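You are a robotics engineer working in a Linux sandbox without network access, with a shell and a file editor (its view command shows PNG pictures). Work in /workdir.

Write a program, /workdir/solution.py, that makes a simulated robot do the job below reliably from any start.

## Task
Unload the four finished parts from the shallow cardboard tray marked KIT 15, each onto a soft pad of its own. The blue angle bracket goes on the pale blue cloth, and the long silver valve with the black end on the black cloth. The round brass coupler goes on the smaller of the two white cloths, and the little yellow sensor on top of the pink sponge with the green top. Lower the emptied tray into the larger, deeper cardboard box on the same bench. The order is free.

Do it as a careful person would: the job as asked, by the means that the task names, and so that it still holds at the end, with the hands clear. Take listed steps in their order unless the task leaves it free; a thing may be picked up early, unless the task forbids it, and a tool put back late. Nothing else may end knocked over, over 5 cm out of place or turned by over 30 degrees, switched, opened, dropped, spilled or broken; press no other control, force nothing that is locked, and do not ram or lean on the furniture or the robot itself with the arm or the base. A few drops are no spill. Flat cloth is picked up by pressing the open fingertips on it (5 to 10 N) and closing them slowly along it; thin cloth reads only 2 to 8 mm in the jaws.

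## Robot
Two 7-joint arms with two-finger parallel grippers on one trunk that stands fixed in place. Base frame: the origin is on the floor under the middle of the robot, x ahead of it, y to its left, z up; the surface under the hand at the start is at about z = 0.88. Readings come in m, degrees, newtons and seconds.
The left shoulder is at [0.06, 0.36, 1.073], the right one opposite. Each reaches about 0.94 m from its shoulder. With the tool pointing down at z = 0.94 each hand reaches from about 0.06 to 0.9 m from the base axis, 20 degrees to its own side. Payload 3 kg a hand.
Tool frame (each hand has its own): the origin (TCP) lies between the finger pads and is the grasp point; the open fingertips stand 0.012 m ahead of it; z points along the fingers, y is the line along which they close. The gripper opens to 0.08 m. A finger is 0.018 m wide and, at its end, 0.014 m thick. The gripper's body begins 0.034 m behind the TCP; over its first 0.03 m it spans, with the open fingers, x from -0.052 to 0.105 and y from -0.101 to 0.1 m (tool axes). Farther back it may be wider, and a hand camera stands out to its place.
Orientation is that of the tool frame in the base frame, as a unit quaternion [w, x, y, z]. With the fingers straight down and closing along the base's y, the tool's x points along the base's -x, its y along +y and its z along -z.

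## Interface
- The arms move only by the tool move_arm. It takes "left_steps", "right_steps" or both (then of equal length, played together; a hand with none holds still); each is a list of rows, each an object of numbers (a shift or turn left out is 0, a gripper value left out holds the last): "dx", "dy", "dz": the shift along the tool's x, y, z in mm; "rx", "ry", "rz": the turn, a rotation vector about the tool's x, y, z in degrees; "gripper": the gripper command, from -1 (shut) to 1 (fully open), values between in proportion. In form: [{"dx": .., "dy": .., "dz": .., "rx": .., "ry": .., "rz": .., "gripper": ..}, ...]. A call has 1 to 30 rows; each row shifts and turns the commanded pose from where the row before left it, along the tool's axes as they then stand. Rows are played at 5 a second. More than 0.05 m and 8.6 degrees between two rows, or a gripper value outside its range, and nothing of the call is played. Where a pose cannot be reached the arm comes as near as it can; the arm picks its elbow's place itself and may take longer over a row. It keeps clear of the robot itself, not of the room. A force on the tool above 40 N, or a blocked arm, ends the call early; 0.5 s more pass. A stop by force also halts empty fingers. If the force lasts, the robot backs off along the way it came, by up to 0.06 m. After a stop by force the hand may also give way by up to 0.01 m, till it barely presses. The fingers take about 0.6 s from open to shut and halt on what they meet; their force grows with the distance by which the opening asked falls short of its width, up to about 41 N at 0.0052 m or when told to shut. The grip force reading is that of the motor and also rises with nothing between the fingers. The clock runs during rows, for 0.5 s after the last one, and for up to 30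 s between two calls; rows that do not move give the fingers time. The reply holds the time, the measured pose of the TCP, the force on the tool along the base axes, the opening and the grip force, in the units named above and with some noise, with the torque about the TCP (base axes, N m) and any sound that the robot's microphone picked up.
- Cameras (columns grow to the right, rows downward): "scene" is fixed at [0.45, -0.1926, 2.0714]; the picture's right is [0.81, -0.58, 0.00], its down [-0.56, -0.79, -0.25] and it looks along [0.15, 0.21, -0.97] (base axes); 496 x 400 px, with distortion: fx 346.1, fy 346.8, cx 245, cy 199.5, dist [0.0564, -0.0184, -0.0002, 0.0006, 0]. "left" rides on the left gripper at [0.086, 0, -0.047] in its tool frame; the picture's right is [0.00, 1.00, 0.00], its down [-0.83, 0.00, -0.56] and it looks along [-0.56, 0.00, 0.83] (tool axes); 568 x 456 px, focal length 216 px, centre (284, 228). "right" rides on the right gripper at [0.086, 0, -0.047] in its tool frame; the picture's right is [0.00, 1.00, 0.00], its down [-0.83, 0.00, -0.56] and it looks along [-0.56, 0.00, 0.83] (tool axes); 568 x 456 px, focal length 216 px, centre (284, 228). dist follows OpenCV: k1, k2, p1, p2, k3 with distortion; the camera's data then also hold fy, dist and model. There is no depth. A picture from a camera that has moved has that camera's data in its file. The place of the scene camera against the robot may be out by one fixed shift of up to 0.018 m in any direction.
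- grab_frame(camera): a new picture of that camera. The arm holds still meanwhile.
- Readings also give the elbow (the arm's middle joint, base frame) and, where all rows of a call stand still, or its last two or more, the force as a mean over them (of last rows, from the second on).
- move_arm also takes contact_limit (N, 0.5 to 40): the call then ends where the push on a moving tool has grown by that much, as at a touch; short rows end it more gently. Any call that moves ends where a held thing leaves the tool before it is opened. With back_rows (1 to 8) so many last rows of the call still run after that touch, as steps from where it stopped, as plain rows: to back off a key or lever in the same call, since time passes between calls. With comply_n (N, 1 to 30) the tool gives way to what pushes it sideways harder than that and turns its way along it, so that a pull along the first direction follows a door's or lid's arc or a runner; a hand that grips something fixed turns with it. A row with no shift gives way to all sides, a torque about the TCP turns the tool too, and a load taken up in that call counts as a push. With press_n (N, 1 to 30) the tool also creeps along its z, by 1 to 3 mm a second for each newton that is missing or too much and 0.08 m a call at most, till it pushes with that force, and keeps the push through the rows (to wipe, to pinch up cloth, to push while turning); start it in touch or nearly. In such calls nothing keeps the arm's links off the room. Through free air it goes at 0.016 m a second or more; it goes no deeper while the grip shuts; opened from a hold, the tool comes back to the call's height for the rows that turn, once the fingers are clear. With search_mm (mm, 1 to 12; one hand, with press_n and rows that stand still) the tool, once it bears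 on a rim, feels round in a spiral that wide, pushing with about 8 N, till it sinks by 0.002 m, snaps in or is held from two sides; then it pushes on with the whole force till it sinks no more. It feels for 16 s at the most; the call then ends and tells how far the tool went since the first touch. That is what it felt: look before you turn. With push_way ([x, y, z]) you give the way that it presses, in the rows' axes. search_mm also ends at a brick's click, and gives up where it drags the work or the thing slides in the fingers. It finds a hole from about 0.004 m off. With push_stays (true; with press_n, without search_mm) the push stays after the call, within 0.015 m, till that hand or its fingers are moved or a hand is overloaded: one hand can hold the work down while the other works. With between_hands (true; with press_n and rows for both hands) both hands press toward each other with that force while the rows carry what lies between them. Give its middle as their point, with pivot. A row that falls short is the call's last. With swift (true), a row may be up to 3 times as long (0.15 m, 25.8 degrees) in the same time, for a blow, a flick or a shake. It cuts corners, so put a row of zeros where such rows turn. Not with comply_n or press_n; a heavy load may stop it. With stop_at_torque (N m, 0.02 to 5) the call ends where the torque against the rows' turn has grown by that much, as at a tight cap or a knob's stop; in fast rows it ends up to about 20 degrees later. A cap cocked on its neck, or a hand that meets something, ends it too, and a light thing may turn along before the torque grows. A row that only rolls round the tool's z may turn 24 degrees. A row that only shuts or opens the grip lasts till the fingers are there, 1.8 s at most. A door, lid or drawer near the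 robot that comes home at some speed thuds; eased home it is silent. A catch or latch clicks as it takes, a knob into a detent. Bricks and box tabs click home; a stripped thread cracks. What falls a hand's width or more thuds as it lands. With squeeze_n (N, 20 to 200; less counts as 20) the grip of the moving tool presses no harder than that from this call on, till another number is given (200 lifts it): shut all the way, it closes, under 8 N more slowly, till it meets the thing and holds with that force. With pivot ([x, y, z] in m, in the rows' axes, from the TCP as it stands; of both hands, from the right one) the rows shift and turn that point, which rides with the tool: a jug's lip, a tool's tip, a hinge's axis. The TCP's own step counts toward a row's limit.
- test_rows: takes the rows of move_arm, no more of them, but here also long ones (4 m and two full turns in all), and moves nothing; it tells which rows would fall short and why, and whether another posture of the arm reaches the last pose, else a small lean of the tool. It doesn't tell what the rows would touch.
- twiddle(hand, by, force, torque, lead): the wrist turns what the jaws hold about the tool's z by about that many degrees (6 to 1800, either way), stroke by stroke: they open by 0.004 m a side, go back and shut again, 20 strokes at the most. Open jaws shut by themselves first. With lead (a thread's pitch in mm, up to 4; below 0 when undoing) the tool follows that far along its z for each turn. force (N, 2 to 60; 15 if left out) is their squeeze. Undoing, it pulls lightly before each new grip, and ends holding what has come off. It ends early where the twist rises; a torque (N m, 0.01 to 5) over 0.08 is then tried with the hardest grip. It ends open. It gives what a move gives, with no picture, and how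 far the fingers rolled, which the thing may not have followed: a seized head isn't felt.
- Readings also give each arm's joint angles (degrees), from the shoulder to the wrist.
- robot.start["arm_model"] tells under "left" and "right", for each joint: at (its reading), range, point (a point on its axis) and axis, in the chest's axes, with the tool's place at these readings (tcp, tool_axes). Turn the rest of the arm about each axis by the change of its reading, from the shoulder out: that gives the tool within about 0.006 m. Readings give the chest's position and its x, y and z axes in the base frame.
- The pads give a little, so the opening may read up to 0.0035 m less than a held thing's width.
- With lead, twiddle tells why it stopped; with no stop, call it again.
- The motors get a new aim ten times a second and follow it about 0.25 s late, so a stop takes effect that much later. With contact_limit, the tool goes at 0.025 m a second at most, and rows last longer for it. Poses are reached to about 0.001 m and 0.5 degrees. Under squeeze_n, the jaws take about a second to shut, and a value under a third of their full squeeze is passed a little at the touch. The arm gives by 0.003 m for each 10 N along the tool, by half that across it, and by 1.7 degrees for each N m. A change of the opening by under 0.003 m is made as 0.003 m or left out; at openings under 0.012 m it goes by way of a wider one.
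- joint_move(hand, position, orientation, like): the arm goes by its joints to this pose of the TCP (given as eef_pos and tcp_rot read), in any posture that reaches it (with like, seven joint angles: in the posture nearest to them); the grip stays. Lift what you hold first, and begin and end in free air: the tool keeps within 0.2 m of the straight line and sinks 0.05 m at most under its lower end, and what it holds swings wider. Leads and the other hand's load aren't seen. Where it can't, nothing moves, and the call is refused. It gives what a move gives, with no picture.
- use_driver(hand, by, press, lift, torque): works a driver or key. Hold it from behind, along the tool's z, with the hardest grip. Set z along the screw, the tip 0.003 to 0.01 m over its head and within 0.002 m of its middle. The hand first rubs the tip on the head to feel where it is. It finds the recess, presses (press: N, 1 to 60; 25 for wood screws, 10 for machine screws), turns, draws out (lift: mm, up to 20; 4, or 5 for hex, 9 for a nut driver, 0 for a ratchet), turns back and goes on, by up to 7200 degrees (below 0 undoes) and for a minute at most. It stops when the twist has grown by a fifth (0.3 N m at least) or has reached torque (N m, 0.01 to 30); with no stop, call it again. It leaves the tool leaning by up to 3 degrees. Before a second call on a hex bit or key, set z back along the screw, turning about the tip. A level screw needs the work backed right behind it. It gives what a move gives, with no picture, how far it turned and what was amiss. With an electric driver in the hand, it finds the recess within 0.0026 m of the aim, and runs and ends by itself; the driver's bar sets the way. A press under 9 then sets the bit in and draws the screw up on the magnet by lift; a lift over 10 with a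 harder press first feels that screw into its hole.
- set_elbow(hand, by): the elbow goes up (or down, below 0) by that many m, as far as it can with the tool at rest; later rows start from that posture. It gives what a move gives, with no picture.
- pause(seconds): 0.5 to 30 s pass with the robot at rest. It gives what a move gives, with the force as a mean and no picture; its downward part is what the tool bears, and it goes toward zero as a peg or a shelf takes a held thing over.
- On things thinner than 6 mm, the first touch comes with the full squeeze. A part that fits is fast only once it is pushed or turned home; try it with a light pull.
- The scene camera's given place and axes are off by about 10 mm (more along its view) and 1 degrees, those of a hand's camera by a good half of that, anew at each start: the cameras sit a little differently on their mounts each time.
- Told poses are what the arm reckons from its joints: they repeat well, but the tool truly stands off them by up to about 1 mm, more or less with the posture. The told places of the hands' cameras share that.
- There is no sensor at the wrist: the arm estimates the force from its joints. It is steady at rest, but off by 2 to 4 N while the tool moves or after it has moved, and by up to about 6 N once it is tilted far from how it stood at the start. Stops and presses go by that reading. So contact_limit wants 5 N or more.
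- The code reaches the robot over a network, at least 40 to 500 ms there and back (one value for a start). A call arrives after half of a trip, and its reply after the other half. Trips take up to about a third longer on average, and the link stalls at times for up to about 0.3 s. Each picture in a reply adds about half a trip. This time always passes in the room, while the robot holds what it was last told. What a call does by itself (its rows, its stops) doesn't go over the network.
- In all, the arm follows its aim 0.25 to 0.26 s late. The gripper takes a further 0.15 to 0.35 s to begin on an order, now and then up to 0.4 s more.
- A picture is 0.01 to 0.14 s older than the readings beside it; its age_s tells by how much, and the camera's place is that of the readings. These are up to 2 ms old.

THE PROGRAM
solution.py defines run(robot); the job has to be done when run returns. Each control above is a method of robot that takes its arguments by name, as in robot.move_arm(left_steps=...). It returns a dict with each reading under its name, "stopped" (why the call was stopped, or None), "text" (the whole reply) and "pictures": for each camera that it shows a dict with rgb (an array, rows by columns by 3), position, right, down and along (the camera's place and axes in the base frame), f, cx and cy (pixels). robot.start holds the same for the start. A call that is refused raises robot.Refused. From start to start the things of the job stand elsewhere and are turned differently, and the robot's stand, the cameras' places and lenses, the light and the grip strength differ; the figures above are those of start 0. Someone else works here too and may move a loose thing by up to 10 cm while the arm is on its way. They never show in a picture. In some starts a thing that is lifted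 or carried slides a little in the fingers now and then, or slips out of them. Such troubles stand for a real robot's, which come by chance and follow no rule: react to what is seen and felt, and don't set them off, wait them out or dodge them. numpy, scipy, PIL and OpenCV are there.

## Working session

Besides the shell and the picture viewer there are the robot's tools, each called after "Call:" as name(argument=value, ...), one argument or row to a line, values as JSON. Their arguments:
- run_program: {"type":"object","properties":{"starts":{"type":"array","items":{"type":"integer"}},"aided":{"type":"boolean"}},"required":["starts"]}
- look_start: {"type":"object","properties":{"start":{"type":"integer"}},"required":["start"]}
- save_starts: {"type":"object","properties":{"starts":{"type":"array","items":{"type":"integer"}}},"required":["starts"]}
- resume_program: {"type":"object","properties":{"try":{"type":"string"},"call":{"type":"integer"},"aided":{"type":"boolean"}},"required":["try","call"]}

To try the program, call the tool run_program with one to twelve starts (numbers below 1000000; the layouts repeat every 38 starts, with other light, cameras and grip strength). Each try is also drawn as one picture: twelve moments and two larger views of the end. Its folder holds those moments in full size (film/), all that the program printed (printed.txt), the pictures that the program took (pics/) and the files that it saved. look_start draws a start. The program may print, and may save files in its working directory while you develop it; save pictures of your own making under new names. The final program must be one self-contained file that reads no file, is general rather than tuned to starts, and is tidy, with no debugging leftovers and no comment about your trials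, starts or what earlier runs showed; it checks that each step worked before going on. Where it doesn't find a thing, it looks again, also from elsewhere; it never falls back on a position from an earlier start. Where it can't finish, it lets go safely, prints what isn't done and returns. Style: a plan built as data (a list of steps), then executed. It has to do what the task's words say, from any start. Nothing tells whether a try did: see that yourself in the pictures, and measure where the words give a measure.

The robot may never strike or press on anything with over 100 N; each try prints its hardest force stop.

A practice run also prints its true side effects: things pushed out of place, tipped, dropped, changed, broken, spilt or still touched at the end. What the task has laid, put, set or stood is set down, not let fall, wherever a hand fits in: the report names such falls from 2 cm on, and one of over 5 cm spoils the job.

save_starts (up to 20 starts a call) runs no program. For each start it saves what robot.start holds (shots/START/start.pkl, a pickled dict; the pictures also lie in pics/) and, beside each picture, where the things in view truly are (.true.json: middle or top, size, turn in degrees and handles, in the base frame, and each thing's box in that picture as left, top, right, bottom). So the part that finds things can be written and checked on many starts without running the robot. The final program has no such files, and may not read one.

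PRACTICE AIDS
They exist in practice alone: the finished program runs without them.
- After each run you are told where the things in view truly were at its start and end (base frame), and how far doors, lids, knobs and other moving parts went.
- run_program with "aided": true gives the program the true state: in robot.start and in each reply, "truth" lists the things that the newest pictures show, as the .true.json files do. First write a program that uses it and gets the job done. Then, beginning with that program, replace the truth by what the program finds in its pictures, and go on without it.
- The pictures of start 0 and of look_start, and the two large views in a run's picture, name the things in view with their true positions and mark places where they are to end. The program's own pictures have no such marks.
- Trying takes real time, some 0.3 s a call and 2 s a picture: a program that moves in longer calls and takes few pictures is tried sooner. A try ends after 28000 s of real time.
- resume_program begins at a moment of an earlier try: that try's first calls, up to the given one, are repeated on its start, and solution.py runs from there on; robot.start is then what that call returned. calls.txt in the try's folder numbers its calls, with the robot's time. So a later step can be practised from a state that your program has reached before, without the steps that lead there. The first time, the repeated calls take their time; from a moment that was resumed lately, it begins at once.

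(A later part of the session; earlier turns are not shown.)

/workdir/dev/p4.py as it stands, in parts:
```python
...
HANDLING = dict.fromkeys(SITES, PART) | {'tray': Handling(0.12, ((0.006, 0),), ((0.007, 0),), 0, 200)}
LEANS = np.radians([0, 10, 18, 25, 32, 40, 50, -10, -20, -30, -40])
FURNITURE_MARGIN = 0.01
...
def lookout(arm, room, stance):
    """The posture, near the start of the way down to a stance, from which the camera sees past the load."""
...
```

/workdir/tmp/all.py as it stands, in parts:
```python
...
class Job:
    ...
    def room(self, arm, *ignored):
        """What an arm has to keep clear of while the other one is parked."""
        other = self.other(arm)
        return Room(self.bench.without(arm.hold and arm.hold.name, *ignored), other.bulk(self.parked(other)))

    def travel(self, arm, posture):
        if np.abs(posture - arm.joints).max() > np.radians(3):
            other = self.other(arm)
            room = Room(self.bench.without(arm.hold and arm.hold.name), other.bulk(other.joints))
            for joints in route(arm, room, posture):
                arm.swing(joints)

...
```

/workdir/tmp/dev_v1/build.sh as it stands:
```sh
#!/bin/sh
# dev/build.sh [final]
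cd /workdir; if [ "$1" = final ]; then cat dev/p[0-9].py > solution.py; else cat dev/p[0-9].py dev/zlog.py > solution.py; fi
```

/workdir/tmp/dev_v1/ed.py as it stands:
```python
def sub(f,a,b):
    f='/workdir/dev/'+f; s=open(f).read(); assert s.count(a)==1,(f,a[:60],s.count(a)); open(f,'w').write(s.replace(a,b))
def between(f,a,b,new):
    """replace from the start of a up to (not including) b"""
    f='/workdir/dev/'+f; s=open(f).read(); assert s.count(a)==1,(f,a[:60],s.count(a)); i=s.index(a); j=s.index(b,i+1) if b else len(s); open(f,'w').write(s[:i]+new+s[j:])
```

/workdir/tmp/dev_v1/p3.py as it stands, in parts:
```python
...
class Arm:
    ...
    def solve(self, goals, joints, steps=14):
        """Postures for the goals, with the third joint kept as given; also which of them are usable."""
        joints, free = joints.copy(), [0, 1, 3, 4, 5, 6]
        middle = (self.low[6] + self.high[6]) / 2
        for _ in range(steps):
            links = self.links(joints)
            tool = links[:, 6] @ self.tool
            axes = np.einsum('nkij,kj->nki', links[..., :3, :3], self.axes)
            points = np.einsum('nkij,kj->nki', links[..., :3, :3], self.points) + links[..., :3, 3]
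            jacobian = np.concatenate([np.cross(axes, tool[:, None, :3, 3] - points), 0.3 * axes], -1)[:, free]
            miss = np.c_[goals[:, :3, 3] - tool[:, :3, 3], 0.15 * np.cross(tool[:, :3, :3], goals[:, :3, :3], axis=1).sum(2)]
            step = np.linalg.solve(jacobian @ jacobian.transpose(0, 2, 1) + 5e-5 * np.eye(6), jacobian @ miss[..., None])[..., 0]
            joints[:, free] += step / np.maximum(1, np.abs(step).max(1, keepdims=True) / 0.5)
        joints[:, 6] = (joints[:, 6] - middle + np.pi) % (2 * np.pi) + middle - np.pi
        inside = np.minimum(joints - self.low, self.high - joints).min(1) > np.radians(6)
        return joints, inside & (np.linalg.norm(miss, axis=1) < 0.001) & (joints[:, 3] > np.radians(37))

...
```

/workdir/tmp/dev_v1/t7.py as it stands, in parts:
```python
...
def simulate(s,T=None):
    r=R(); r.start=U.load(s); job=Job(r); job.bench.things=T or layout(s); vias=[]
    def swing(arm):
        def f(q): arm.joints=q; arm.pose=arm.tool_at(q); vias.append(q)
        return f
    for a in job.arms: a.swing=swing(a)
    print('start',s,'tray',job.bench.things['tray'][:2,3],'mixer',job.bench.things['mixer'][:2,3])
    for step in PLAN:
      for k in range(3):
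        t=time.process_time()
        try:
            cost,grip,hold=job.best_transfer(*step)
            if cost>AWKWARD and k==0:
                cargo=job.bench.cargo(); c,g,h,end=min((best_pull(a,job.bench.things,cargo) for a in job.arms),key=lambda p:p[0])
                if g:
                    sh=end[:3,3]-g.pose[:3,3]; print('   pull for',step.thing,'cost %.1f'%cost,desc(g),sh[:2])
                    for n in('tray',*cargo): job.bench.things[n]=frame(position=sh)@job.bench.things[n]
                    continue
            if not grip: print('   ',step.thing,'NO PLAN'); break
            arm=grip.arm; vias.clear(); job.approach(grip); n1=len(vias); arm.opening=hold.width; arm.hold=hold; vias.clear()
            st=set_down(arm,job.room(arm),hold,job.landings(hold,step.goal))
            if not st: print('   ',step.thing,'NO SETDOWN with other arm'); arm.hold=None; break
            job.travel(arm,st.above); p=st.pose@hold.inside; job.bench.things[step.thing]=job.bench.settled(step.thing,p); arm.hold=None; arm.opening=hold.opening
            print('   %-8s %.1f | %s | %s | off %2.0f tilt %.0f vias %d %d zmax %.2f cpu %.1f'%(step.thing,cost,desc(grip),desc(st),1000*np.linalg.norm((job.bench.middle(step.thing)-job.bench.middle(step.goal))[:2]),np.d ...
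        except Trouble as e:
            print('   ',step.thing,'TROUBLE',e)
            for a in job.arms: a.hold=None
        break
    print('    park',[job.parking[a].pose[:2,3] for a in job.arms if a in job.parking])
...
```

View /workdir/shots/27/pics/000_left.png

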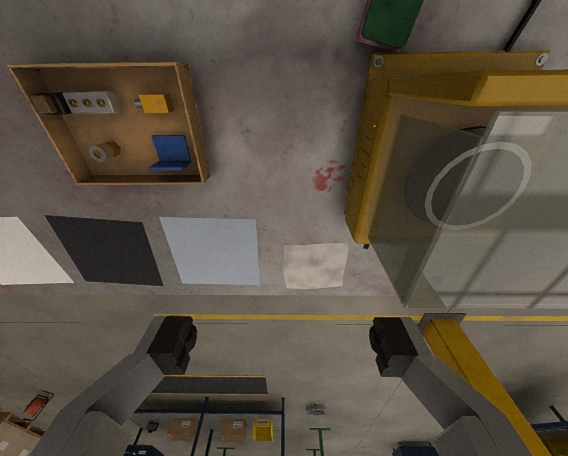

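```bash
cd /workdir; python - <<'E'
import sys; sys.path.insert(0,'/workdir/dev')
from ed import *
sub('p4.py',"LEANS = np.radians([0, 10, 18, 25, 32, 40, 50, -10, -20, -30, -40])","LEANS = np.radians([0, 6, 12, 18, 25, 32, 40, 50, -6, -12, -20, -30, -40])")
sub('p3.py',"> np.radians(6)","> np.radians(4)")
sub('t7.py',"job.travel(arm,st.above); p=","job.travel(arm,lookout(arm,job.room(arm),st)); job.travel(arm,st.above); p=")
E
OMP_NUM_THREADS=1 python dev/t7.py 27 0 3; dev/build.sh
```

```text
start 27 tray [0.5   0.072] mixer [0.56 0.6 ]
   bracket  2.4 | l c2.3 lean  0 yaw   0 q3=  0 | l c0.1 lean  0 yaw  58 q3=  0 | off  0 tilt 0 vias 2 1 zmax 0.98 cpu 4.0 
   valve    2.6 | r c2.4 lean  0 yaw  90 q3=  0 | r c0.2 lean  0 yaw  70 q3=  0 | off  0 tilt 0 vias 2 1 zmax 0.97 cpu 2.1 
   coupler  1.3 | l c0.7 lean 12 yaw -45 q3=  0 | l c0.5 lean 12 yaw-102 q3=-30 | off  0 tilt 0 vias 4 2 zmax 0.97 cpu 4.6 
   sensor   4.2 | l c2.0 lean  6 yaw -90 q3=  0 | l c2.1 lean  6 yaw -12 q3=  0 | off  0 tilt 0 vias 1 3 zmax 1.02 cpu 2.6 
   tray     0.7 | r c0.2 lean  0 yaw   0 q3=  0 | r c0.6 lean  4 yaw  14 q3=  0 | off 12 tilt 4 vias 3 2 zmax 1.11 cpu 6.2 
    park [array([0.36, 0.5 ]), array([ 0.44, -0.5 ])]
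start 0 tray [0.7   0.022] mixer [ 0.64 -0.5 ]
   bracket  2.3 | r c2.3 lean  0 yaw  -0 q3=  0 | r c0.1 lean  0 yaw  13 q3=  0 | off  0 tilt 0 vias 2 1 zmax 0.97 cpu 3.8 
   valve    2.6 | l c2.4 lean  0 yaw -90 q3=  0 | l c0.2 lean  0 yaw -95 q3=  0 | off  0 tilt 0 vias 3 1 zmax 0.97 cpu 1.8 
   coupler  0.9 | l c0.6 lean 12 yaw-105 q3=  0 | l c0.2 lean 12 yaw -87 q3=  0 | off  0 tilt 0 vias 1 2 zmax 0.97 cpu 4.4 
   sensor   5.1 | r c2.7 lean 20 yaw  90 q3=  0 | r c2.3 lean 20 yaw   8 q3=  0 | off  0 tilt 0 vias 3 1 zmax 0.99 cpu 1.9 
   tray     0.7 | l c0.2 lean  0 yaw -90 q3=  0 | l c0.5 lean  5 yaw -61 q3=  0 | off 12 tilt 5 vias 2 2 zmax 1.11 cpu 3.5 
    park [array([0.36, 0.5 ]), array([ 0.36, -0.5 ])]
start 3 tray [0.5   0.207] mixer [0.56 0.7 ]
   bracket  2.4 | l c2.3 lean  0 yaw   0 q3=  0 | l c0.1 lean  0 yaw  -2 q3=  0 | off  0 tilt 0 vias 2 1 zmax 0.97 cpu 3.0 
   valve    2.8 | l c2.7 lean 12 yaw -90 q3=  0 | l c0.2 lean 12 yaw -35 q3=  0 | off  0 tilt 0 vias 1 1 zmax 0.97 cpu 2.5 
   coupler  0.9 | l c0.8 lean 18 yaw -30 q3=  0 | l c0.2 lean 18 yaw-102 q3=  0 | off  0 tilt 0 vias 1 1 zmax 0.97 cpu 3.4 
   sensor   2.8 | l c1.9 lean  0 yaw -90 q3=  0 | l c0.8 lean  0 yaw -78 q3=  0 | off  0 tilt 0 vias 1 2 zmax 1.07 cpu 3.0 
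   tray     0.8 | l c0.2 lean  0 yaw-180 q3=  0 | l c0.6 lean  4 yaw-164 q3=  0 | off 12 tilt 4 vias 3 2 zmax 1.12 cpu 7.2 
    park [array([0.36, 0.5 ]), array([ 0.44, -0.5 ])]
```

Call:
run_program(
  starts=[1,2,3,8,22,27],
  aided=true,
)

```text
start 1: the program ran to its end; ended at 130 s after 59 calls; force stops 0; side effects: coupler is still touched; picture: runs/008_start1/film.png
truly, at the start (base frame, m): angle bracket middle [0.565, 0.209, 0.906], turned -90.0 degrees; test square middle [0.9, 0.16, 0.88], its own corners [[1.007, 0.046, 0.88], [1.013, 0.266, 0.88], [0.793, 0.273, 0.88], [0.787, 0.053, 0.88]], 100% lying open; solenoid valve middle [0.487, 0.094, 0.904], turned -90.0 degrees; test square middle [0.9, -0.11, 0.88], its own corners [[0.999, -0.23, 0.88], [1.02, -0.011, 0.88], [0.8, 0.009, 0.88], [0.78, -0.21, 0.88]], 100% lying open; air coupler middle [0.562, 0.099, 0.903], turned -90.0 degrees; shop rag middle [0.943, 0.418, 0.881], its own corners [[0.858, 0.494, 0.881], [0.867, 0.337, 0.881], [1.024, 0.343, 0.881], [1.015, 0.5, 0.881]], 100% lying open; proximity sensor middle [0.49, 0.204, 0.895], turned -90.0 degrees; scouring sponge middle [0.544, 0.39, 0.896]; kit box middle [0.528, 0.15, 0.902], turned -90.0 degrees; shipping box middle [0.498, -0.143, 0.925], turned 85.0 degrees; mixer hood middle [0.69, 0.6, 1.083], turned to -0.0 degrees (shut 0.0, open 80.0)
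truly, at the end (base frame, m): angle bracket middle [0.901, 0.16, 0.903], turned 73.0 degrees; test square middle [0.9, 0.16, 0.88], its own corners [[1.007, 0.046, 0.88], [1.013, 0.266, 0.88], [0.793, 0.273, 0.88], [0.787, 0.053, 0.88]], 100% lying open; solenoid valve middle [0.871, -0.111, 0.9], turned 10.0 degrees; test square middle [0.9, -0.11, 0.88], its own corners [[0.999, -0.23, 0.88], [1.02, -0.011, 0.88], [0.8, 0.009, 0.88], [0.78, -0.21, 0.88]], 100% lying open; air coupler middle [0.751, 0.162, 1.125], turned -5.0 degrees; shop rag middle [0.943, 0.418, 0.881], its own corners [[0.858, 0.494, 0.881], [0.867, 0.337, 0.881], [1.024, 0.343, 0.881], [1.015, 0.5, 0.881]], 100% lying open; proximity sensor middle [0.49, 0.204, 0.895], turned -90.0 degrees; scouring sponge middle [0.544, 0.39, 0.896]; kit box middle [0.528, 0.15, 0.902], turned -90.0 degrees; shipping box middle [0.498, -0.143, 0.925], turned 85.0 degrees; ink mixer speed dial middle [0.804, 0.515, 0.936], turned to -0.0 degrees (shut 0.0, open 60.0); mixer hood middle [0.69, 0.6, 1.083], turned to -0.0 degrees (shut 0.0, open 80.0)
truly, parts that move: mixer hood turns from 0 (shut) to 80 (open) degrees: -0 at the start, -0 to -0 on the way, -0 at the end; ink mixer speed dial turns from 0 (shut) to 60 (open) degrees: -0 at the start, -0 to -0 on the way, -0 at the end; mixer turntable turns from 0 (shut) to 360 (open) degrees: 0 at the start, 0 to 0 on the way, 0 at the end; ink mixer mix button slides from 0 (shut) to 4 (open) mm: -0 at the start, -0 to -0 on the way, -0 at the end
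cannot be set down as it is held
the coupler cannot be set down as it is held
the coupler cannot be set down as it is held
the coupler cannot be set down as it is held
the coupler cannot be set down as it is held
the coupler cannot be set down as it is held
the coupler cannot be set down as it is held
the coupler cannot be set down as it is held
the coupler cannot be set down as it is held
the coupler cannot be set down as it is held
the coupler cannot be set down as it is held
the coupler cannot be set down as it is held
the coupler cannot be set down as it is held
the coupler cannot be set down as it is held
the coupler cannot be set down as it is held
the coupler cannot be set down as it is held
the coupler cannot be set down as it is held
the coupler cannot be set down as it is held
the coupler cannot be set down as it is held
the coupler cannot be set down as it is held
the coupler cannot be set down as it is held
the coupler cannot be set down as it is held
the coupler cannot be set down as it is held
the coupler cannot be set down as it is held
the coupler cannot be set down as it is held
the coupler cannot be set down as it is held
the coupler cannot be set down as it is held
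the coupler cannot be set down as it is held
the coupler cannot be set down as it is held
the coupler cannot be set down as it is held
the coupler cannot be set down as it is held
the coupler cannot be set down as it is held
the coupler cannot be set down as it is held
the coupler cannot be set down as it is held
the coupler cannot be set down as it is held
the coupler cannot be set down as it is held
the coupler cannot be set down as it is held
the coupler cannot be set down as it is held
the coupler cannot be set down as it is held
the coupler cannot be set down as it is held
the coupler cannot be set down as it is held
the coupler cannot be set down as it is held
the coupler cannot be set down as it is held
the coupler cannot be set down as it is held
the coupler cannot be set down as it is held
the coupler cannot be set down as it is held
the coupler cannot be set down as it is held
the coupler cannot be set down as it is held
the coupler cannot be set down as it is held
the coupler cannot be set down as it is held
the coupler cannot be set down as it is held
the coupler cannot be set down as it is held
done: bracket to the blue cloth
done: valve to the black cloth
NOT done: coupler to the small white cloth
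NOT done: sensor to the sponge
NOT done: tray to the box
cpu 62.6

start 2: the program ran to its end; ended at 237 s after 124 calls; force stops 0; side effects: none; picture: runs/008_start2/film.png
truly, at the start (base frame, m): angle bracket middle [0.713, -0.117, 0.906], turned 90.0 degrees; test square middle [0.45, -0.11, 0.88], its own corners [[0.343, 0.003, 0.88], [0.337, -0.217, 0.88], [0.557, -0.223, 0.88], [0.563, -0.003, 0.88]], 100% lying open; solenoid valve middle [0.791, -0.002, 0.904], turned 90.0 degrees; test square middle [0.45, 0.16, 0.88], its own corners [[0.35, 0.28, 0.88], [0.33, 0.06, 0.88], [0.55, 0.04, 0.88], [0.57, 0.26, 0.88]], 100% lying open; air coupler middle [0.716, -0.007, 0.903], turned 90.0 degrees; shop rag middle [0.407, -0.368, 0.881], its own corners [[0.492, -0.444, 0.881], [0.483, -0.287, 0.881], [0.326, -0.293, 0.881], [0.335, -0.451, 0.881]], 100% lying open; proximity sensor middle [0.788, -0.112, 0.895], turned 90.0 degrees; scouring sponge middle [0.9, -0.253, 0.896]; kit box middle [0.75, -0.058, 0.902], turned 90.0 degrees; shipping box middle [0.805, 0.343, 0.925], turned -143.0 degrees; mixer hood middle [0.66, -0.55, 1.083], turned to -0.0 degrees (shut 0.0, open 80.0); ink mixer speed dial middle [0.546, -0.465, 0.936], turned to -0.0 degrees (shut 0.0, open 60.0); mixer turntable middle [0.69, -0.55, 0.992], turned to 0.0 degrees (shut 0.0, open 360.0)
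truly, at the end (base frame, m): angle bracket middle [0.453, -0.11, 0.903], turned 103.0 degrees; test square middle [0.45, -0.11, 0.88], its own corners [[0.343, 0.003, 0.88], [0.337, -0.217, 0.88], [0.557, -0.223, 0.88], [0.563, -0.003, 0.88]], 100% lying open; solenoid valve middle [0.454, 0.161, 0.9], turned 160.0 degrees; test square middle [0.45, 0.16, 0.88], its own corners [[0.35, 0.28, 0.88], [0.33, 0.061, 0.88], [0.549, 0.04, 0.88], [0.57, 0.259, 0.88]], 100% lying open; air coupler middle [0.41, -0.371, 0.9], turned 103.0 degrees; shop rag middle [0.407, -0.368, 0.881], its own corners [[0.492, -0.444, 0.881], [0.483, -0.287, 0.881], [0.326, -0.293, 0.881], [0.335, -0.451, 0.881]], 100% lying open; proximity sensor middle [0.901, -0.252, 0.923], turned 17.0 degrees; scouring sponge middle [0.9, -0.253, 0.896]; kit box middle [0.812, 0.335, 0.906], turned 38.0 degrees; shipping box middle [0.805, 0.343, 0.925], turned -143.0 degrees; mixer hood middle [0.66, -0.55, 1.083], turned to -0.0 degrees (shut 0.0, open 80.0); ink mixer speed dial middle [0.546, -0.465, 0.936], turned to -0.0 degrees (shut 0.0, open 60.0); test square middle [0.45, 0.43, 0.88], its own corners [[0.335, 0.535, 0.88], [0.345, 0.315, 0.88], [0.565, 0.325, 0.88], [0.555, 0.545, 0.88]], 100% lying open; ink mixer mix button middle [0.552, -0.635, 0.944], slid to -0.0 (shut 0.0, open 0.004); mixer turntable middle [0.69, -0.55, 0.992], turned to 0.0 degrees (shut 0.0, open 360.0); ink batch tub middle [0.452, -0.801, 0.936], turned -95.0 degrees
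truly, parts that move: mixer hood turns from 0 (shut) to 80 (open) degrees: -0 at the start, -0 to -0 on the way, -0 at the end; ink mixer speed dial turns from 0 (shut) to 60 (open) degrees: -0 at the start, -0 to -0 on the way, -0 at the end; mixer turntable turns from 0 (shut) to 360 (open) degrees: 0 at the start, 0 to 0 on the way, 0 at the end; ink mixer mix button slides from 0 (shut) to 4 (open) mm: -0 at the start, -0 to -0 on the way, -0 at the end
2 joint_move right t=173.2 [0.3597, -0.5, 1.2101] open 0.0479 F [0.5, 0.7, -0.1]  
  #93 joint_move left t=176.3 [0.6631, -0.0577, 1.039] open 0.0799 F [-0.6, -1.6, -0.8]  
  #94 move_arm left t=178.1 [0.663, -0.0577, 1.039] open 0.0184 F [-0.1, -1.2, -0.5]  
  #95 pic left
  #96 move_arm left t=180.2 [0.6625, -0.058, 0.9689] open 0.0184 F [0.4, -1.5, 0.0]  
  #97 move_arm left t=182.9 [0.6626, -0.0582, 0.9193] open 0.0184 F [0.7, -1.5, -0.2] {'contact_limit': 9} 
  #98 move_arm left t=184.3 [0.6626, -0.0581, 0.9192] open 0.004 F [0.9, -1.4, -0.1] {'squeeze_n': 200} 
  #99 move_arm left t=186.6 [0.6617, -0.0586, 1.0391] open 0.004 F [-0.4, -0.8, -1.7]  
  #100 joint_move left t=189.8 [0.7873, 0.3685, 1.1143] open 0.004 F [0.3, -0.4, -2.0]  
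  #101 pic left
  #102 joint_move left t=191.8 [0.7613, 0.4036, 1.0589] open 0.004 F [-1.1, -1.2, -1.5]  
  #103 move_arm left t=192.7 [0.7606, 0.4013, 1.0463] open 0.004 F [-0.3, -1.7, -1.6]  
  #104 move_arm left t=197.2 [0.7614, 0.4018, 0.9521] open 0.004 F [0.0, -0.5, -1.4] {'contact_limit': 9} 
  #105 move_arm left t=199.1 [0.7608, 0.4013, 0.9389] open 0.004 F [0.2, -0.9, -0.6] {'contact_limit': 6} 
  #106 move_arm left t=200.2 [0.7608, 0.4012, 0.9385] open 0.018 F [-0.7, -0.7, -0.4]  
  #107 move_arm left t=202.4 [0.7606, 0.4011, 1.0405] open 0.018 F [1.6, -0.6, -1.0]  
  #108 pic left
  #109 joint_move left t=204.9 [0.7607, 0.3427, 1.2058] open 0.018 F [-0.6, -1.5, -2.2]  
  #110 move_arm left t=206.8 [0.7605, 0.3425, 1.2056] open 0.0799 F [0.1, -0.2, -0.7]  
  #111 pic left
  #112 joint_move left t=211.9 [0.3605, 0.4999, 1.2101] open 0.0799 F [0.8, -2.1, -0.5]  
  #113 joint_move right t=215.2 [0.7832, -0.2517, 1.1167] open 0.0479 F [-1.2, -0.7, -1.9]  
  #114 move_arm right t=216.5 [0.7832, -0.2517, 1.1167] open 0.0799 F [-1.2, -0.7, -1.9]  
  #115 pic right
  #116 joint_move right t=220.1 [0.5318, -0.3131, 1.1235] open 0.0799 F [0.1, -0.7, 0.0]  
  #117 joint_move right t=221.6 [0.4635, -0.3681, 1.0928] open 0.0799 F [0.7, -0.2, -0.4]  
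  #118 pic right
  #119 joint_move right t=228.6 [0.479, 0.2043, 1.1276] open 0.0799 F [0.1, 0.0, -1.3]  
  #120 pic right
  #121 joint_move right t=233.7 [0.4939, -0.0852, 1.1283] open 0.0799 F [-0.4, -1.0, -1.0]  
  #122 pic right
  #123 joint_move right t=236.9 [0.36, -0.5007, 1.21] open 0.0799 F [-0.8, -1.4, -1.3]  
done: bracket to the blue cloth
done: valve to the black cloth
done: coupler to the small white cloth
done: sensor to the sponge
done: tray to the box
cpu 31.3

start 3: the program ran to its end; ended at 313 s after 119 calls; force stops 0; side effects: none; picture: runs/008_start3/film.png
truly, at the start (base frame, m): angle bracket middle [0.537, 0.266, 0.906], turned -90.0 degrees; test square middle [0.8, 0.26, 0.88], its own corners [[0.907, 0.146, 0.88], [0.913, 0.366, 0.88], [0.694, 0.373, 0.88], [0.687, 0.153, 0.88]], 100% lying open; solenoid valve middle [0.459, 0.151, 0.904], turned -90.0 degrees; test square middle [0.8, -0.01, 0.88], its own corners [[0.899, -0.13, 0.88], [0.92, 0.089, 0.88], [0.7, 0.109, 0.88], [0.68, -0.11, 0.88]], 100% lying open; air coupler middle [0.534, 0.156, 0.903], turned -90.0 degrees; shop rag middle [0.843, 0.518, 0.881], its own corners [[0.758, 0.594, 0.881], [0.767, 0.437, 0.881], [0.924, 0.443, 0.881], [0.915, 0.6, 0.881]], 100% lying open; proximity sensor middle [0.462, 0.261, 0.895], turned -90.0 degrees; scouring sponge middle [0.311, 0.671, 0.896]; kit box middle [0.5, 0.207, 0.902], turned -90.0 degrees; shipping box middle [0.429, -0.246, 0.925], turned 106.0 degrees; mixer hood middle [0.59, 0.7, 1.083], turned to -0.0 degrees (shut 0.0, open 80.0); mixer turntable middle [0.56, 0.7, 0.992], turned to 0.0 degrees (shut 0.0, open 360.0); ink mixer speed dial middle [0.704, 0.615, 0.936],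 turned to -0.0 degrees (shut 0.0, open 60.0); ink tub middle [0.355, -0.032, 1.636], turned 115.0 degrees
truly, at the end (base frame, m): angle bracket middle [0.798, 0.259, 0.903], turned -92.0 degrees; test square middle [0.8, 0.26, 0.88], its own corners [[0.907, 0.147, 0.88], [0.913, 0.366, 0.88], [0.694, 0.373, 0.88], [0.687, 0.153, 0.88]], 100% lying open; solenoid valve middle [0.799, -0.009, 0.9], turned -35.0 degrees; test square middle [0.8, -0.01, 0.88], its own corners [[0.899, -0.13, 0.88], [0.92, 0.089, 0.88], [0.701, 0.109, 0.88], [0.68, -0.11, 0.88]], 100% lying open; air coupler middle [0.844, 0.52, 0.9], turned -162.0 degrees; shop rag middle [0.843, 0.518, 0.881], its own corners [[0.758, 0.594, 0.881], [0.767, 0.437, 0.881], [0.924, 0.443, 0.881], [0.915, 0.6, 0.881]], 100% lying open; proximity sensor middle [0.308, 0.671, 0.923], turned 71.0 degrees; scouring sponge middle [0.312, 0.671, 0.896]; kit box middle [0.5, 0.207, 0.902], turned -90.0 degrees; shipping box middle [0.429, -0.246, 0.925], turned 106.0 degrees; mixer hood middle [0.59, 0.7, 1.083], turned to -0.0 degrees (shut 0.0, open 80.0); mixer turntable middle [0.56, 0.7, 0.992], turned to 0.0 degrees (shut 0.0, open 360.0); ink tub middle [0.355, 0.506, 1.636], turned 100.0 degrees; ink tub middle [0.355, 0.382, 1.636], turned 90.0 degrees
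truly, parts that move: mixer hood turns from 0 (shut) to 80 (open) degrees: -0 at the start, -0 to -0 on the way, -0 at the end; mixer turntable turns from 0 (shut) to 360 (open) degrees: 0 at the start, 0 to 0 on the way, 0 at the end; ink mixer speed dial turns from 0 (shut) to 60 (open) degrees: -0 at the start, -0 to -0 on the way, -0 at the end; ink mixer mix button slides from 0 (shut) to 4 (open) mm: -0 at the start, -0 to -0 on the way, -0 at the end
[0.7888, 0.5171, 1.0926] open 0.0799 F [-1.3, -0.4, 2.0]  
  #91 pic left
  #92 joint_move left t=198.3 [0.7293, 0.1135, 1.1275] open 0.0799 F [-1.5, 0.8, 1.4]  
  #93 pic left
  #94 joint_move left t=203.8 [0.7861, 0.517, 1.0757] open 0.0799 F [-1.4, -1.4, 1.4]  
  #95 pic left
  #96 joint_move left t=208.2 [0.803, 0.4342, 1.0779] open 0.0799 F [-3.2, -0.4, 1.8]  
  #97 joint_move left t=214.6 [0.8008, 0.4411, 1.0764] open 0.0799 F [-2.8, -2.2, 1.0]  
  #98 pic left
the coupler cannot be gripped as it lies
  #99 joint_move left t=220.2 [0.7348, 0.5173, 1.1802] open 0.0799 F [-1.8, -1.3, 1.8]  
  #100 pic left
the coupler cannot be gripped as it lies
  #101 joint_move left t=225.3 [0.761, 0.54, 1.1808] open 0.0799 F [-1.6, -2.4, 1.0]  
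  #102 pic left
the coupler cannot be gripped as it lies
  #103 joint_move left t=230.6 [0.7349, 0.5175, 1.181] open 0.0799 F [-2.2, -0.1, 3.4]  
  #104 pic left
the coupler cannot be gripped as it lies
  #105 joint_move left t=235.6 [0.7613, 0.5408, 1.181] open 0.0799 F [-1.1, -1.2, 0.1]  
  #106 pic left
the coupler cannot be gripped as it lies
  #107 joint_move left t=239.8 [0.7611, 0.5409, 1.1809] open 0.0799 F [-1.1, -1.2, 0.1]  
  #108 pic left
  #109 joint_move left t=250.0 [0.6824, 0.5246, 1.1902] open 0.0799 F [-1.9, -0.5, 3.2]  
  #110 joint_move left t=252.4 [0.3594, 0.5003, 1.21] open 0.0799 F [-1.6, -0.1, 2.3]  
the right arm has no clear way
the right arm has no clear way
the right arm has no clear way
the right arm has no clear way
the right arm has no clear way
the coupler cannot be gripped as it lies
  #111 joint_move left t=284.8 [0.6851, 0.5526, 1.1958] open 0.0799 F [-1.3, -1.5, 0.6]  
  #112 joint_move left t=286.5 [0.7614, 0.5403, 1.1804] open 0.0799 F [-3.4, 0.1, 3.6]  
  #113 pic left
the coupler cannot be gripped as it lies
  #114 pic left
the coupler cannot be gripped as it lies
  #115 pic left
the coupler cannot be gripped as it lies
  #116 pic left
the coupler cannot be gripped as it lies
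  #117 pic left
  #118 joint_move left t=310.1 [0.6826, 0.5236, 1.1895] open 0.0799 F [-1.3, 1.4, 0.6]  
  #119 joint_move left t=312.5 [0.3592, 0.4998, 1.2093] open 0.0799 F [-1.4, 0.6, 0.3]  
the right arm has no clear way
the right arm has no clear way
the right arm has no clear way
the right arm has no clear way
the right arm has no clear way
done: bracket to the blue cloth
done: valve to the black cloth
NOT done: coupler to the small white cloth
done: sensor to the sponge
NOT done: tray to the box
cpu 191.9

start 8: the program ran to its end; ended at 254 s after 145 calls; force stops 0; side effects: none; picture: runs/008_start8/film.png
truly, at the start (base frame, m): angle bracket middle [0.587, 0.153, 0.906], turned -90.0 degrees; test square middle [0.85, 0.21, 0.88], its own corners [[0.957, 0.096, 0.88], [0.963, 0.316, 0.88], [0.743, 0.323, 0.88], [0.737, 0.103, 0.88]], 100% lying open; solenoid valve middle [0.509, 0.038, 0.904], turned -90.0 degrees; test square middle [0.85, -0.06, 0.88], its own corners [[0.949, -0.18, 0.88], [0.97, 0.039, 0.88], [0.75, 0.059, 0.88], [0.73, -0.16, 0.88]], 100% lying open; air coupler middle [0.584, 0.043, 0.903], turned -90.0 degrees; shop rag middle [0.893, 0.468, 0.881], its own corners [[0.808, 0.544, 0.881], [0.817, 0.387, 0.881], [0.974, 0.393, 0.881], [0.965, 0.55, 0.881]], 100% lying open; proximity sensor middle [0.512, 0.148, 0.895], turned -90.0 degrees; scouring sponge middle [0.402, 0.491, 0.896]; kit box middle [0.55, 0.094, 0.902], turned -90.0 degrees; shipping box middle [0.518, -0.215, 0.925], turned -13.0 degrees; mixer hood middle [0.64, 0.65, 1.083], turned to -0.0 degrees (shut 0.0, open 80.0); mixer turntable middle [0.61, 0.65, 0.992], turned to 0.0 degrees (shut 0.0, open 360.0); ink mixer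 speed dial middle [0.754, 0.565, 0.936], turned to -0.0 degrees (shut 0.0, open 60.0); ink tub middle [0.405, -0.21, 1.636], turned 107.0 degrees; ink tub middle [0.405, -0.082, 1.636], turned 115.0 degrees
truly, at the end (base frame, m): angle bracket middle [0.852, 0.208, 0.903], turned 73.0 degrees; test square middle [0.85, 0.21, 0.88], its own corners [[0.957, 0.096, 0.88], [0.963, 0.316, 0.88], [0.744, 0.323, 0.88], [0.737, 0.103, 0.88]], 100% lying open; solenoid valve middle [0.839, -0.069, 0.9], turned 25.0 degrees; test square middle [0.85, -0.06, 0.88], its own corners [[0.949, -0.18, 0.88], [0.97, 0.039, 0.88], [0.751, 0.06, 0.88], [0.73, -0.159, 0.88]], 100% lying open; air coupler middle [0.883, 0.46, 0.9], turned -105.0 degrees; shop rag middle [0.893, 0.468, 0.881], its own corners [[0.808, 0.544, 0.881], [0.817, 0.387, 0.881], [0.974, 0.393, 0.881], [0.965, 0.55, 0.881]], 100% lying open; proximity sensor middle [0.401, 0.491, 0.923], turned 43.0 degrees; scouring sponge middle [0.402, 0.491, 0.896]; kit box middle [0.524, -0.319, 0.906], turned 167.0 degrees; shipping box middle [0.529, -0.31, 0.925], turned -13.0 degrees; mixer hood middle [0.64, 0.65, 1.083], turned to -0.0 degrees (shut 0.0, open 80.0); mixer turntable middle [0.61, 0.65, 0.992], turned to 0.0 degrees (shut 0.0, open 360.0)
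truly, parts that move: mixer hood turns from 0 (shut) to 80 (open) degrees: -0 at the start, -0 to -0 on the way, -0 at the end; mixer turntable turns from 0 (shut) to 360 (open) degrees: 0 at the start, 0 to 0 on the way, 0 at the end; ink mixer speed dial turns from 0 (shut) to 60 (open) degrees: -0 at the start, -0 to -0 on the way, -0 at the end
0.5]  
  #112 pic right
  #113 joint_move right t=202.0 [0.5438, -0.2382, 1.0577] open 0.0039 F [0.1, 0.2, -0.8]  
  #114 move_arm right t=203.6 [0.5441, -0.2367, 1.046] open 0.0039 F [-0.5, 0.6, -0.9]  
  #115 move_arm right t=207.9 [0.5441, -0.2383, 0.9527] open 0.0039 F [0.1, 1.0, -0.3] {'contact_limit': 9} 
  #116 move_arm right t=209.9 [0.5438, -0.2375, 0.938] open 0.0039 F [-0.3, 1.0, -0.2] {'contact_limit': 6} 
  #117 move_arm right t=211.2 [0.5438, -0.2375, 0.9381] open 0.0179 F [-0.1, 1.5, 0.7]  
  #118 move_arm right t=213.1 [0.5436, -0.238, 1.0398] open 0.0179 F [0.3, 0.7, 0.1]  
  #119 pic right
  #120 joint_move right t=215.2 [0.566, -0.3325, 1.2061] open 0.0179 F [0.7, 0.9, 0.3]  
  #121 move_arm right t=216.6 [0.5659, -0.3326, 1.2065] open 0.0795 F [0.6, 0.9, 0.0]  
  #122 pic right
  #123 joint_move right t=219.1 [0.5202, -0.4398, 1.2102] open 0.0795 F [0.0, 1.2, 0.2]  
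  #124 joint_move left t=221.8 [0.3879, 0.431, 1.087] open 0.0403 F [0.5, 0.9, 1.2]  
  #125 joint_move left t=222.7 [0.4039, 0.4291, 1.0642] open 0.0403 F [-0.3, 1.1, 0.1]  
  #126 move_arm left t=223.9 [0.4039, 0.4292, 1.064] open 0.0801 F [0.0, 1.2, -0.1]  
  #127 pic left
  #128 joint_move left t=225.8 [0.4308, 0.4487, 1.1007] open 0.0801 F [-0.5, -0.1, -0.5]  
  #129 joint_move left t=229.6 [0.7477, 0.3834, 1.1586] open 0.0801 F [-0.5, 0.7, 0.5]  
  #130 pic left
  #131 joint_move left t=231.8 [0.7247, 0.0104, 1.1273] open 0.0801 F [0.7, 0.7, 0.8]  
  #132 pic left
  #133 joint_move left t=233.5 [0.779, 0.2103, 1.1279] open 0.0801 F [0.2, -1.3, 0.4]  
  #134 pic left
  #135 joint_move left t=237.8 [0.5814, 0.2433, 1.1519] open 0.0801 F [0.6, -0.4, 0.0]  
  #136 joint_move left t=240.2 [0.304, 0.5338, 1.1041] open 0.0801 F [1.2, 0.6, 0.5]  
  #137 joint_move left t=241.4 [0.3442, 0.5698, 1.0684] open 0.0801 F [-0.6, 0.0, 1.2]  
  #138 pic left
  #139 joint_move left t=243.6 [0.3338, 0.4569, 1.0813] open 0.0801 F [0.1, 2.1, 0.2]  
  #140 joint_move left t=245.1 [0.4717, 0.4226, 1.0683] open 0.0801 F [-0.7, 0.4, 0.3]  
  #141 pic left
  #142 joint_move left t=249.2 [0.3599, 0.4996, 1.21] open 0.0801 F [0.4, -0.2, 0.7]  
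  #143 joint_move right t=251.4 [0.5668, -0.2863, 1.2057] open 0.0795 F [-0.5, -0.3, -0.5]  
  #144 pic right
  #145 joint_move right t=253.8 [0.52, -0.4398, 1.2102] open 0.0795 F [-0.9, 1.1, 0.1]  
done: bracket to the blue cloth
done: valve to the black cloth
done: coupler to the small white cloth
done: sensor to the sponge
done: tray to the box
cpu 39.5

start 22: the program ran to its end; ended at 214 s after 121 calls; force stops 0; side effects: none; picture: runs/008_start22/film.png
truly, at the start (base frame, m): angle bracket middle [0.826, -0.159, 0.906], turned 90.0 degrees; test square middle [0.45, -0.11, 0.88], its own corners [[0.343, 0.003, 0.88], [0.337, -0.216, 0.88], [0.557, -0.223, 0.88], [0.563, -0.003, 0.88]], 100% lying open; solenoid valve middle [0.903, -0.044, 0.904], turned 90.0 degrees; test square middle [0.45, 0.16, 0.88], its own corners [[0.35, 0.28, 0.88], [0.33, 0.061, 0.88], [0.55, 0.041, 0.88], [0.569, 0.26, 0.88]], 100% lying open; air coupler middle [0.828, -0.049, 0.903], turned 90.0 degrees; shop rag middle [0.407, -0.368, 0.881], its own corners [[0.492, -0.444, 0.881], [0.483, -0.287, 0.881], [0.326, -0.293, 0.881], [0.335, -0.45, 0.881]], 100% lying open; proximity sensor middle [0.9, -0.154, 0.895], turned 90.0 degrees; scouring sponge middle [0.805, -0.341, 0.896]; kit box middle [0.862, -0.1, 0.902], turned 90.0 degrees; shipping box middle [0.806, 0.319, 0.925], turned 53.0 degrees; ink mixer speed dial middle [0.546, -0.464, 0.936], turned to -0.0 degrees (shut 0.0, open 60.0); mixer hood middle [0.66, -0.55, 1.083], turned to -0.0 degrees (shut 0.0, open 80.0); mixer turntable middle [0.69, -0.55, 0.992], turned to 0.0 degrees (shut 0.0, open 360.0)
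truly, at the end (base frame, m): angle bracket middle [0.453, -0.109, 0.903], turned 104.0 degrees; test square middle [0.45, -0.11, 0.88], its own corners [[0.343, 0.003, 0.88], [0.337, -0.216, 0.88], [0.557, -0.223, 0.88], [0.563, -0.003, 0.88]], 100% lying open; solenoid valve middle [0.449, 0.16, 0.9], turned 114.0 degrees; test square middle [0.45, 0.16, 0.88], its own corners [[0.35, 0.28, 0.88], [0.33, 0.061, 0.88], [0.549, 0.041, 0.88], [0.569, 0.26, 0.88]], 100% lying open; air coupler middle [0.405, -0.368, 0.9], turned -19.0 degrees; shop rag middle [0.407, -0.368, 0.881], its own corners [[0.492, -0.444, 0.881], [0.483, -0.287, 0.881], [0.326, -0.293, 0.881], [0.335, -0.45, 0.881]], 100% lying open; proximity sensor middle [0.808, -0.341, 0.923], turned -100.0 degrees; scouring sponge middle [0.805, -0.341, 0.896]; kit box middle [0.814, 0.314, 0.906], turned 53.0 degrees; shipping box middle [0.806, 0.319, 0.925], turned 53.0 degrees; mixer hood middle [0.66, -0.55, 1.083], turned to -0.0 degrees (shut 0.0, open 80.0); ink mixer speed dial middle [0.546, -0.464, 0.936], turned to -0.0 degrees (shut 0.0, open 60.0); test square middle [0.45, 0.43, 0.88], its own corners [[0.335, 0.535, 0.88], [0.345, 0.315, 0.88], [0.565, 0.325, 0.88], [0.555, 0.545, 0.88]], 100% lying open; ink mixer mix button middle [0.552, -0.635, 0.944], slid to -0.0 (shut 0.0, open 0.004); mixer turntable middle [0.69, -0.55, 0.992], turned to 0.0 degrees (shut 0.0, open 360.0); ink batch tub middle [0.452, -0.801, 0.936], turned -95.0 degrees
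truly, parts that move: ink mixer speed dial turns from 0 (shut) to 60 (open) degrees: -0 at the start, -0 to -0 on the way, -0 at the end; mixer hood turns from 0 (shut) to 80 (open) degrees: -0 at the start, -0 to -0 on the way, -0 at the end; mixer turntable turns from 0 (shut) to 360 (open) degrees: 0 at the start, 0 to 0 on the way, 0 at the end; ink mixer mix button slides from 0 (shut) to 4 (open) mm: -0 at the start, -0 to -0 on the way, -0 at the end
.0395 F [-1.0, 0.1, 1.4]  
  #90 joint_move left t=160.2 [0.6029, -0.0439, 1.0388] open 0.08 F [0.4, -0.3, -0.2]  
  #91 move_arm left t=162.3 [0.6037, -0.0442, 1.039] open 0.0185 F [0.2, 0.4, 0.0]  
  #92 pic left
  #93 move_arm left t=164.1 [0.6031, -0.0449, 0.9685] open 0.0185 F [0.5, -0.2, 0.7]  
  #94 move_arm left t=166.7 [0.6028, -0.044, 0.919] open 0.0185 F [0.4, -0.1, 0.5] {'contact_limit': 9} 
  #95 move_arm left t=167.8 [0.6027, -0.0439, 0.9188] open 0.004 F [0.3, -0.3, 0.3] {'squeeze_n': 200} 
  #96 move_arm left t=170.0 [0.6025, -0.0438, 1.0392] open 0.004 F [0.8, -0.3, -2.7]  
  #97 joint_move left t=172.5 [0.7826, 0.3408, 1.1148] open 0.004 F [0.5, -0.5, -1.5]  
  #98 pic left
  #99 joint_move left t=174.1 [0.7471, 0.3665, 1.0583] open 0.004 F [1.0, -0.8, -1.6]  
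  #100 move_arm left t=174.9 [0.7474, 0.3654, 1.0458] open 0.004 F [0.6, -0.6, -2.3]  
  #101 move_arm left t=179.2 [0.7484, 0.3658, 0.9533] open 0.004 F [-0.2, 0.3, -0.2] {'contact_limit': 9} 
  #102 move_arm left t=181.1 [0.7476, 0.3659, 0.9372] open 0.004 F [-0.5, -0.2, 0.7] {'contact_limit': 6} 
  #103 move_arm left t=182.3 [0.7477, 0.366, 0.9372] open 0.0181 F [0.2, 0.1, 0.4]  
  #104 move_arm left t=184.2 [0.7475, 0.365, 1.0398] open 0.0181 F [0.7, -0.6, -0.5]  
  #105 pic left
  #106 joint_move left t=186.5 [0.762, 0.32, 1.2052] open 0.0181 F [0.2, 0.3, -0.8]  
  #107 move_arm left t=188.2 [0.762, 0.3201, 1.2054] open 0.08 F [0.3, 0.3, -0.7]  
  #108 pic left
  #109 joint_move left t=192.9 [0.3593, 0.5002, 1.21] open 0.08 F [0.4, -0.3, 1.3]  
  #110 joint_move right t=196.6 [0.7618, -0.2963, 1.1063] open 0.0395 F [0.9, 0.1, 0.9]  
  #111 joint_move right t=197.7 [0.8055, -0.3182, 1.0645] open 0.0395 F [-1.5, 1.1, -0.3]  
  #112 move_arm right t=199.1 [0.8056, -0.3183, 1.0638] open 0.0796 F [-1.2, 1.3, 0.1]  
  #113 pic right
  #114 joint_move right t=202.7 [0.4572, -0.3804, 1.0997] open 0.0796 F [-1.8, 0.8, 0.8]  
  #115 joint_move right t=203.6 [0.4345, -0.4162, 1.0925] open 0.0796 F [-0.4, 0.2, -0.1]  
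  #116 pic right
  #117 joint_move right t=208.5 [0.5003, 0.1608, 1.128] open 0.0796 F [-1.9, 0.4, 0.3]  
  #118 pic right
  #119 joint_move right t=211.2 [0.4923, -0.1354, 1.1278] open 0.0796 F [-2.7, 1.9, 1.2]  
  #120 pic right
  #121 joint_move right t=214.2 [0.3599, -0.5, 1.2104] open 0.0796 F [-1.2, 1.1, -0.6]  
done: bracket to the blue cloth
done: valve to the black cloth
done: coupler to the small white cloth
done: sensor to the sponge
done: tray to the box
cpu 27.9

start 27: the program ran to its end; ended at 229 s after 109 calls; force stops 0; side effects: none; picture: runs/008_start27/film.png
truly, at the start (base frame, m): angle bracket middle [0.537, 0.131, 0.906], turned -90.0 degrees; test square middle [0.8, 0.16, 0.88], its own corners [[0.907, 0.046, 0.88], [0.913, 0.266, 0.88], [0.693, 0.273, 0.88], [0.687, 0.053, 0.88]], 100% lying open; solenoid valve middle [0.459, 0.016, 0.904], turned -90.0 degrees; test square middle [0.8, -0.11, 0.88], its own corners [[0.899, -0.23, 0.88], [0.92, -0.011, 0.88], [0.7, 0.009, 0.88], [0.68, -0.21, 0.88]], 100% lying open; air coupler middle [0.534, 0.021, 0.903], turned -90.0 degrees; shop rag middle [0.843, 0.418, 0.881], its own corners [[0.758, 0.494, 0.881], [0.767, 0.337, 0.881], [0.924, 0.343, 0.881], [0.915, 0.5, 0.881]], 100% lying open; proximity sensor middle [0.462, 0.126, 0.895], turned -90.0 degrees; scouring sponge middle [0.346, 0.486, 0.896]; kit box middle [0.5, 0.072, 0.902], turned -90.0 degrees; shipping box middle [0.421, -0.379, 0.925], turned -76.0 degrees; mixer hood middle [0.59, 0.6, 1.083], turned to -0.0 degrees (shut 0.0, open 80.0); mixer turntable middle [0.56, 0.6, 0.992], turned to 0.0 degrees (shut 0.0, open 360.0); ink mixer speed dial middle [0.704, 0.515, 0.936],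 turned to -0.0 degrees (shut 0.0, open 60.0)
truly, at the end (base frame, m): angle bracket middle [0.798, 0.16, 0.903], turned -77.0 degrees; test square middle [0.8, 0.16, 0.88], its own corners [[0.907, 0.046, 0.88], [0.913, 0.266, 0.88], [0.693, 0.273, 0.88], [0.687, 0.053, 0.88]], 100% lying open; solenoid valve middle [0.801, -0.11, 0.9], turned -110.0 degrees; test square middle [0.8, -0.11, 0.88], its own corners [[0.899, -0.23, 0.88], [0.92, -0.011, 0.88], [0.701, 0.009, 0.88], [0.68, -0.21, 0.88]], 100% lying open; air coupler middle [0.843, 0.417, 0.9], turned -165.0 degrees; shop rag middle [0.843, 0.418, 0.881], its own corners [[0.758, 0.494, 0.881], [0.767, 0.337, 0.881], [0.924, 0.343, 0.881], [0.915, 0.5, 0.881]], 100% lying open; proximity sensor middle [0.57, 0.095, 0.895], turned -87.0 degrees; scouring sponge middle [0.346, 0.486, 0.896]; kit box middle [0.518, 0.015, 0.902], turned -90.0 degrees; shipping box middle [0.421, -0.379, 0.925], turned -76.0 degrees; mixer hood middle [0.59, 0.6, 1.083], turned to -0.0 degrees (shut 0.0, open 80.0); mixer turntable middle [0.56, 0.6, 0.992], turned to 0.0 degrees (shut 0.0, open 360.0); ink mixer speed dial middle [0.704, 0.515, 0.936], turned to -0.0 degrees (shut 0.0, open 60.0); ink tub middle [0.355, -0.4, 1.636], turned 74.0 degrees
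truly, parts that move: mixer hood turns from 0 (shut) to 80 (open) degrees: -0 at the start, -0 to -0 on the way, -0 at the end; mixer turntable turns from 0 (shut) to 360 (open) degrees: 0 at the start, 0 to 0 on the way, 0 at the end; ink mixer speed dial turns from 0 (shut) to 60 (open) degrees: -0 at the start, -0 to -0 on the way, -0 at the end
int_move left t=140.4 [0.5627, 0.0156, 1.1742] open 0.0176 F [-0.3, 0.3, -0.6]  
  #77 move_arm left t=142.1 [0.5628, 0.0157, 1.1745] open 0.0796 F [0.0, 0.2, -0.4]  
  #78 pic left
the sensor cannot be gripped as it lies
  #79 joint_move left t=148.0 [0.6296, 0.0958, 1.0791] open 0.0796 F [0.9, 0.1, 1.8]  
  #80 pic left
the sensor cannot be gripped as it lies
  #81 joint_move left t=153.6 [0.6294, 0.0966, 1.0787] open 0.0796 F [0.8, -0.1, 1.6]  
  #82 pic left
the sensor cannot be gripped as it lies
  #83 joint_move left t=159.2 [0.6283, 0.0961, 1.0784] open 0.0796 F [0.8, 0.0, 1.9]  
  #84 pic left
  #85 joint_move left t=161.7 [0.676, -0.0388, 1.1272] open 0.0796 F [-1.7, 1.4, 0.9]  
  #86 pic left
  #87 joint_move left t=166.2 [0.757, 0.1365, 1.1274] open 0.0796 F [-1.5, 1.0, 1.0]  
  #88 pic left
the sensor cannot be gripped as it lies
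  #89 joint_move left t=173.8 [0.5193, 0.0674, 1.0784] open 0.0796 F [0.0, 0.8, 1.5]  
  #90 pic left
the sensor cannot be gripped as it lies
  #91 joint_move left t=179.4 [0.5194, 0.0674, 1.0785] open 0.0796 F [0.1, 0.9, 1.5]  
  #92 pic left
the sensor cannot be gripped as it lies
  #93 joint_move left t=185.0 [0.5194, 0.0674, 1.0785] open 0.0796 F [0.1, 0.8, 1.5]  
  #94 pic left
the sensor cannot be gripped as it lies
  #95 joint_move left t=190.7 [0.5194, 0.0674, 1.0785] open 0.0796 F [0.1, 0.8, 1.5]  
  #96 pic left
the sensor cannot be gripped as it lies
  #97 joint_move left t=196.3 [0.5194, 0.0673, 1.0785] open 0.0796 F [0.1, 0.8, 1.6]  
  #98 pic left
the sensor cannot be gripped as it lies
  #99 joint_move left t=201.9 [0.5194, 0.0674, 1.0785] open 0.0796 F [0.1, 0.9, 1.5]  
  #100 pic left
the sensor cannot be gripped as it lies
  #101 joint_move left t=207.8 [0.5194, 0.0673, 1.0785] open 0.0796 F [0.1, 0.8, 1.5]  
  #102 pic left
the sensor cannot be gripped as it lies
  #103 joint_move left t=213.4 [0.5194, 0.0674, 1.0785] open 0.0796 F [0.1, 0.8, 1.5]  
  #104 pic left
the sensor cannot be gripped as it lies
  #105 joint_move left t=219.2 [0.5194, 0.0674, 1.0785] open 0.0796 F [0.1, 0.8, 1.5]  
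  #106 pic left
the sensor cannot be gripped as it lies
  #107 joint_move left t=225.4 [0.5194, 0.0674, 1.0785] open 0.0796 F [0.1, 0.8, 1.6]  
  #108 pic left
  #109 joint_move left t=228.7 [0.3599, 0.5004, 1.2105] open 0.0796 F [-0.2, 0.6, 2.4]  
done: bracket to the blue cloth
done: valve to the black cloth
done: coupler to the small white cloth
NOT done: sensor to the sponge
NOT done: tray to the box
cpu 90.4
```

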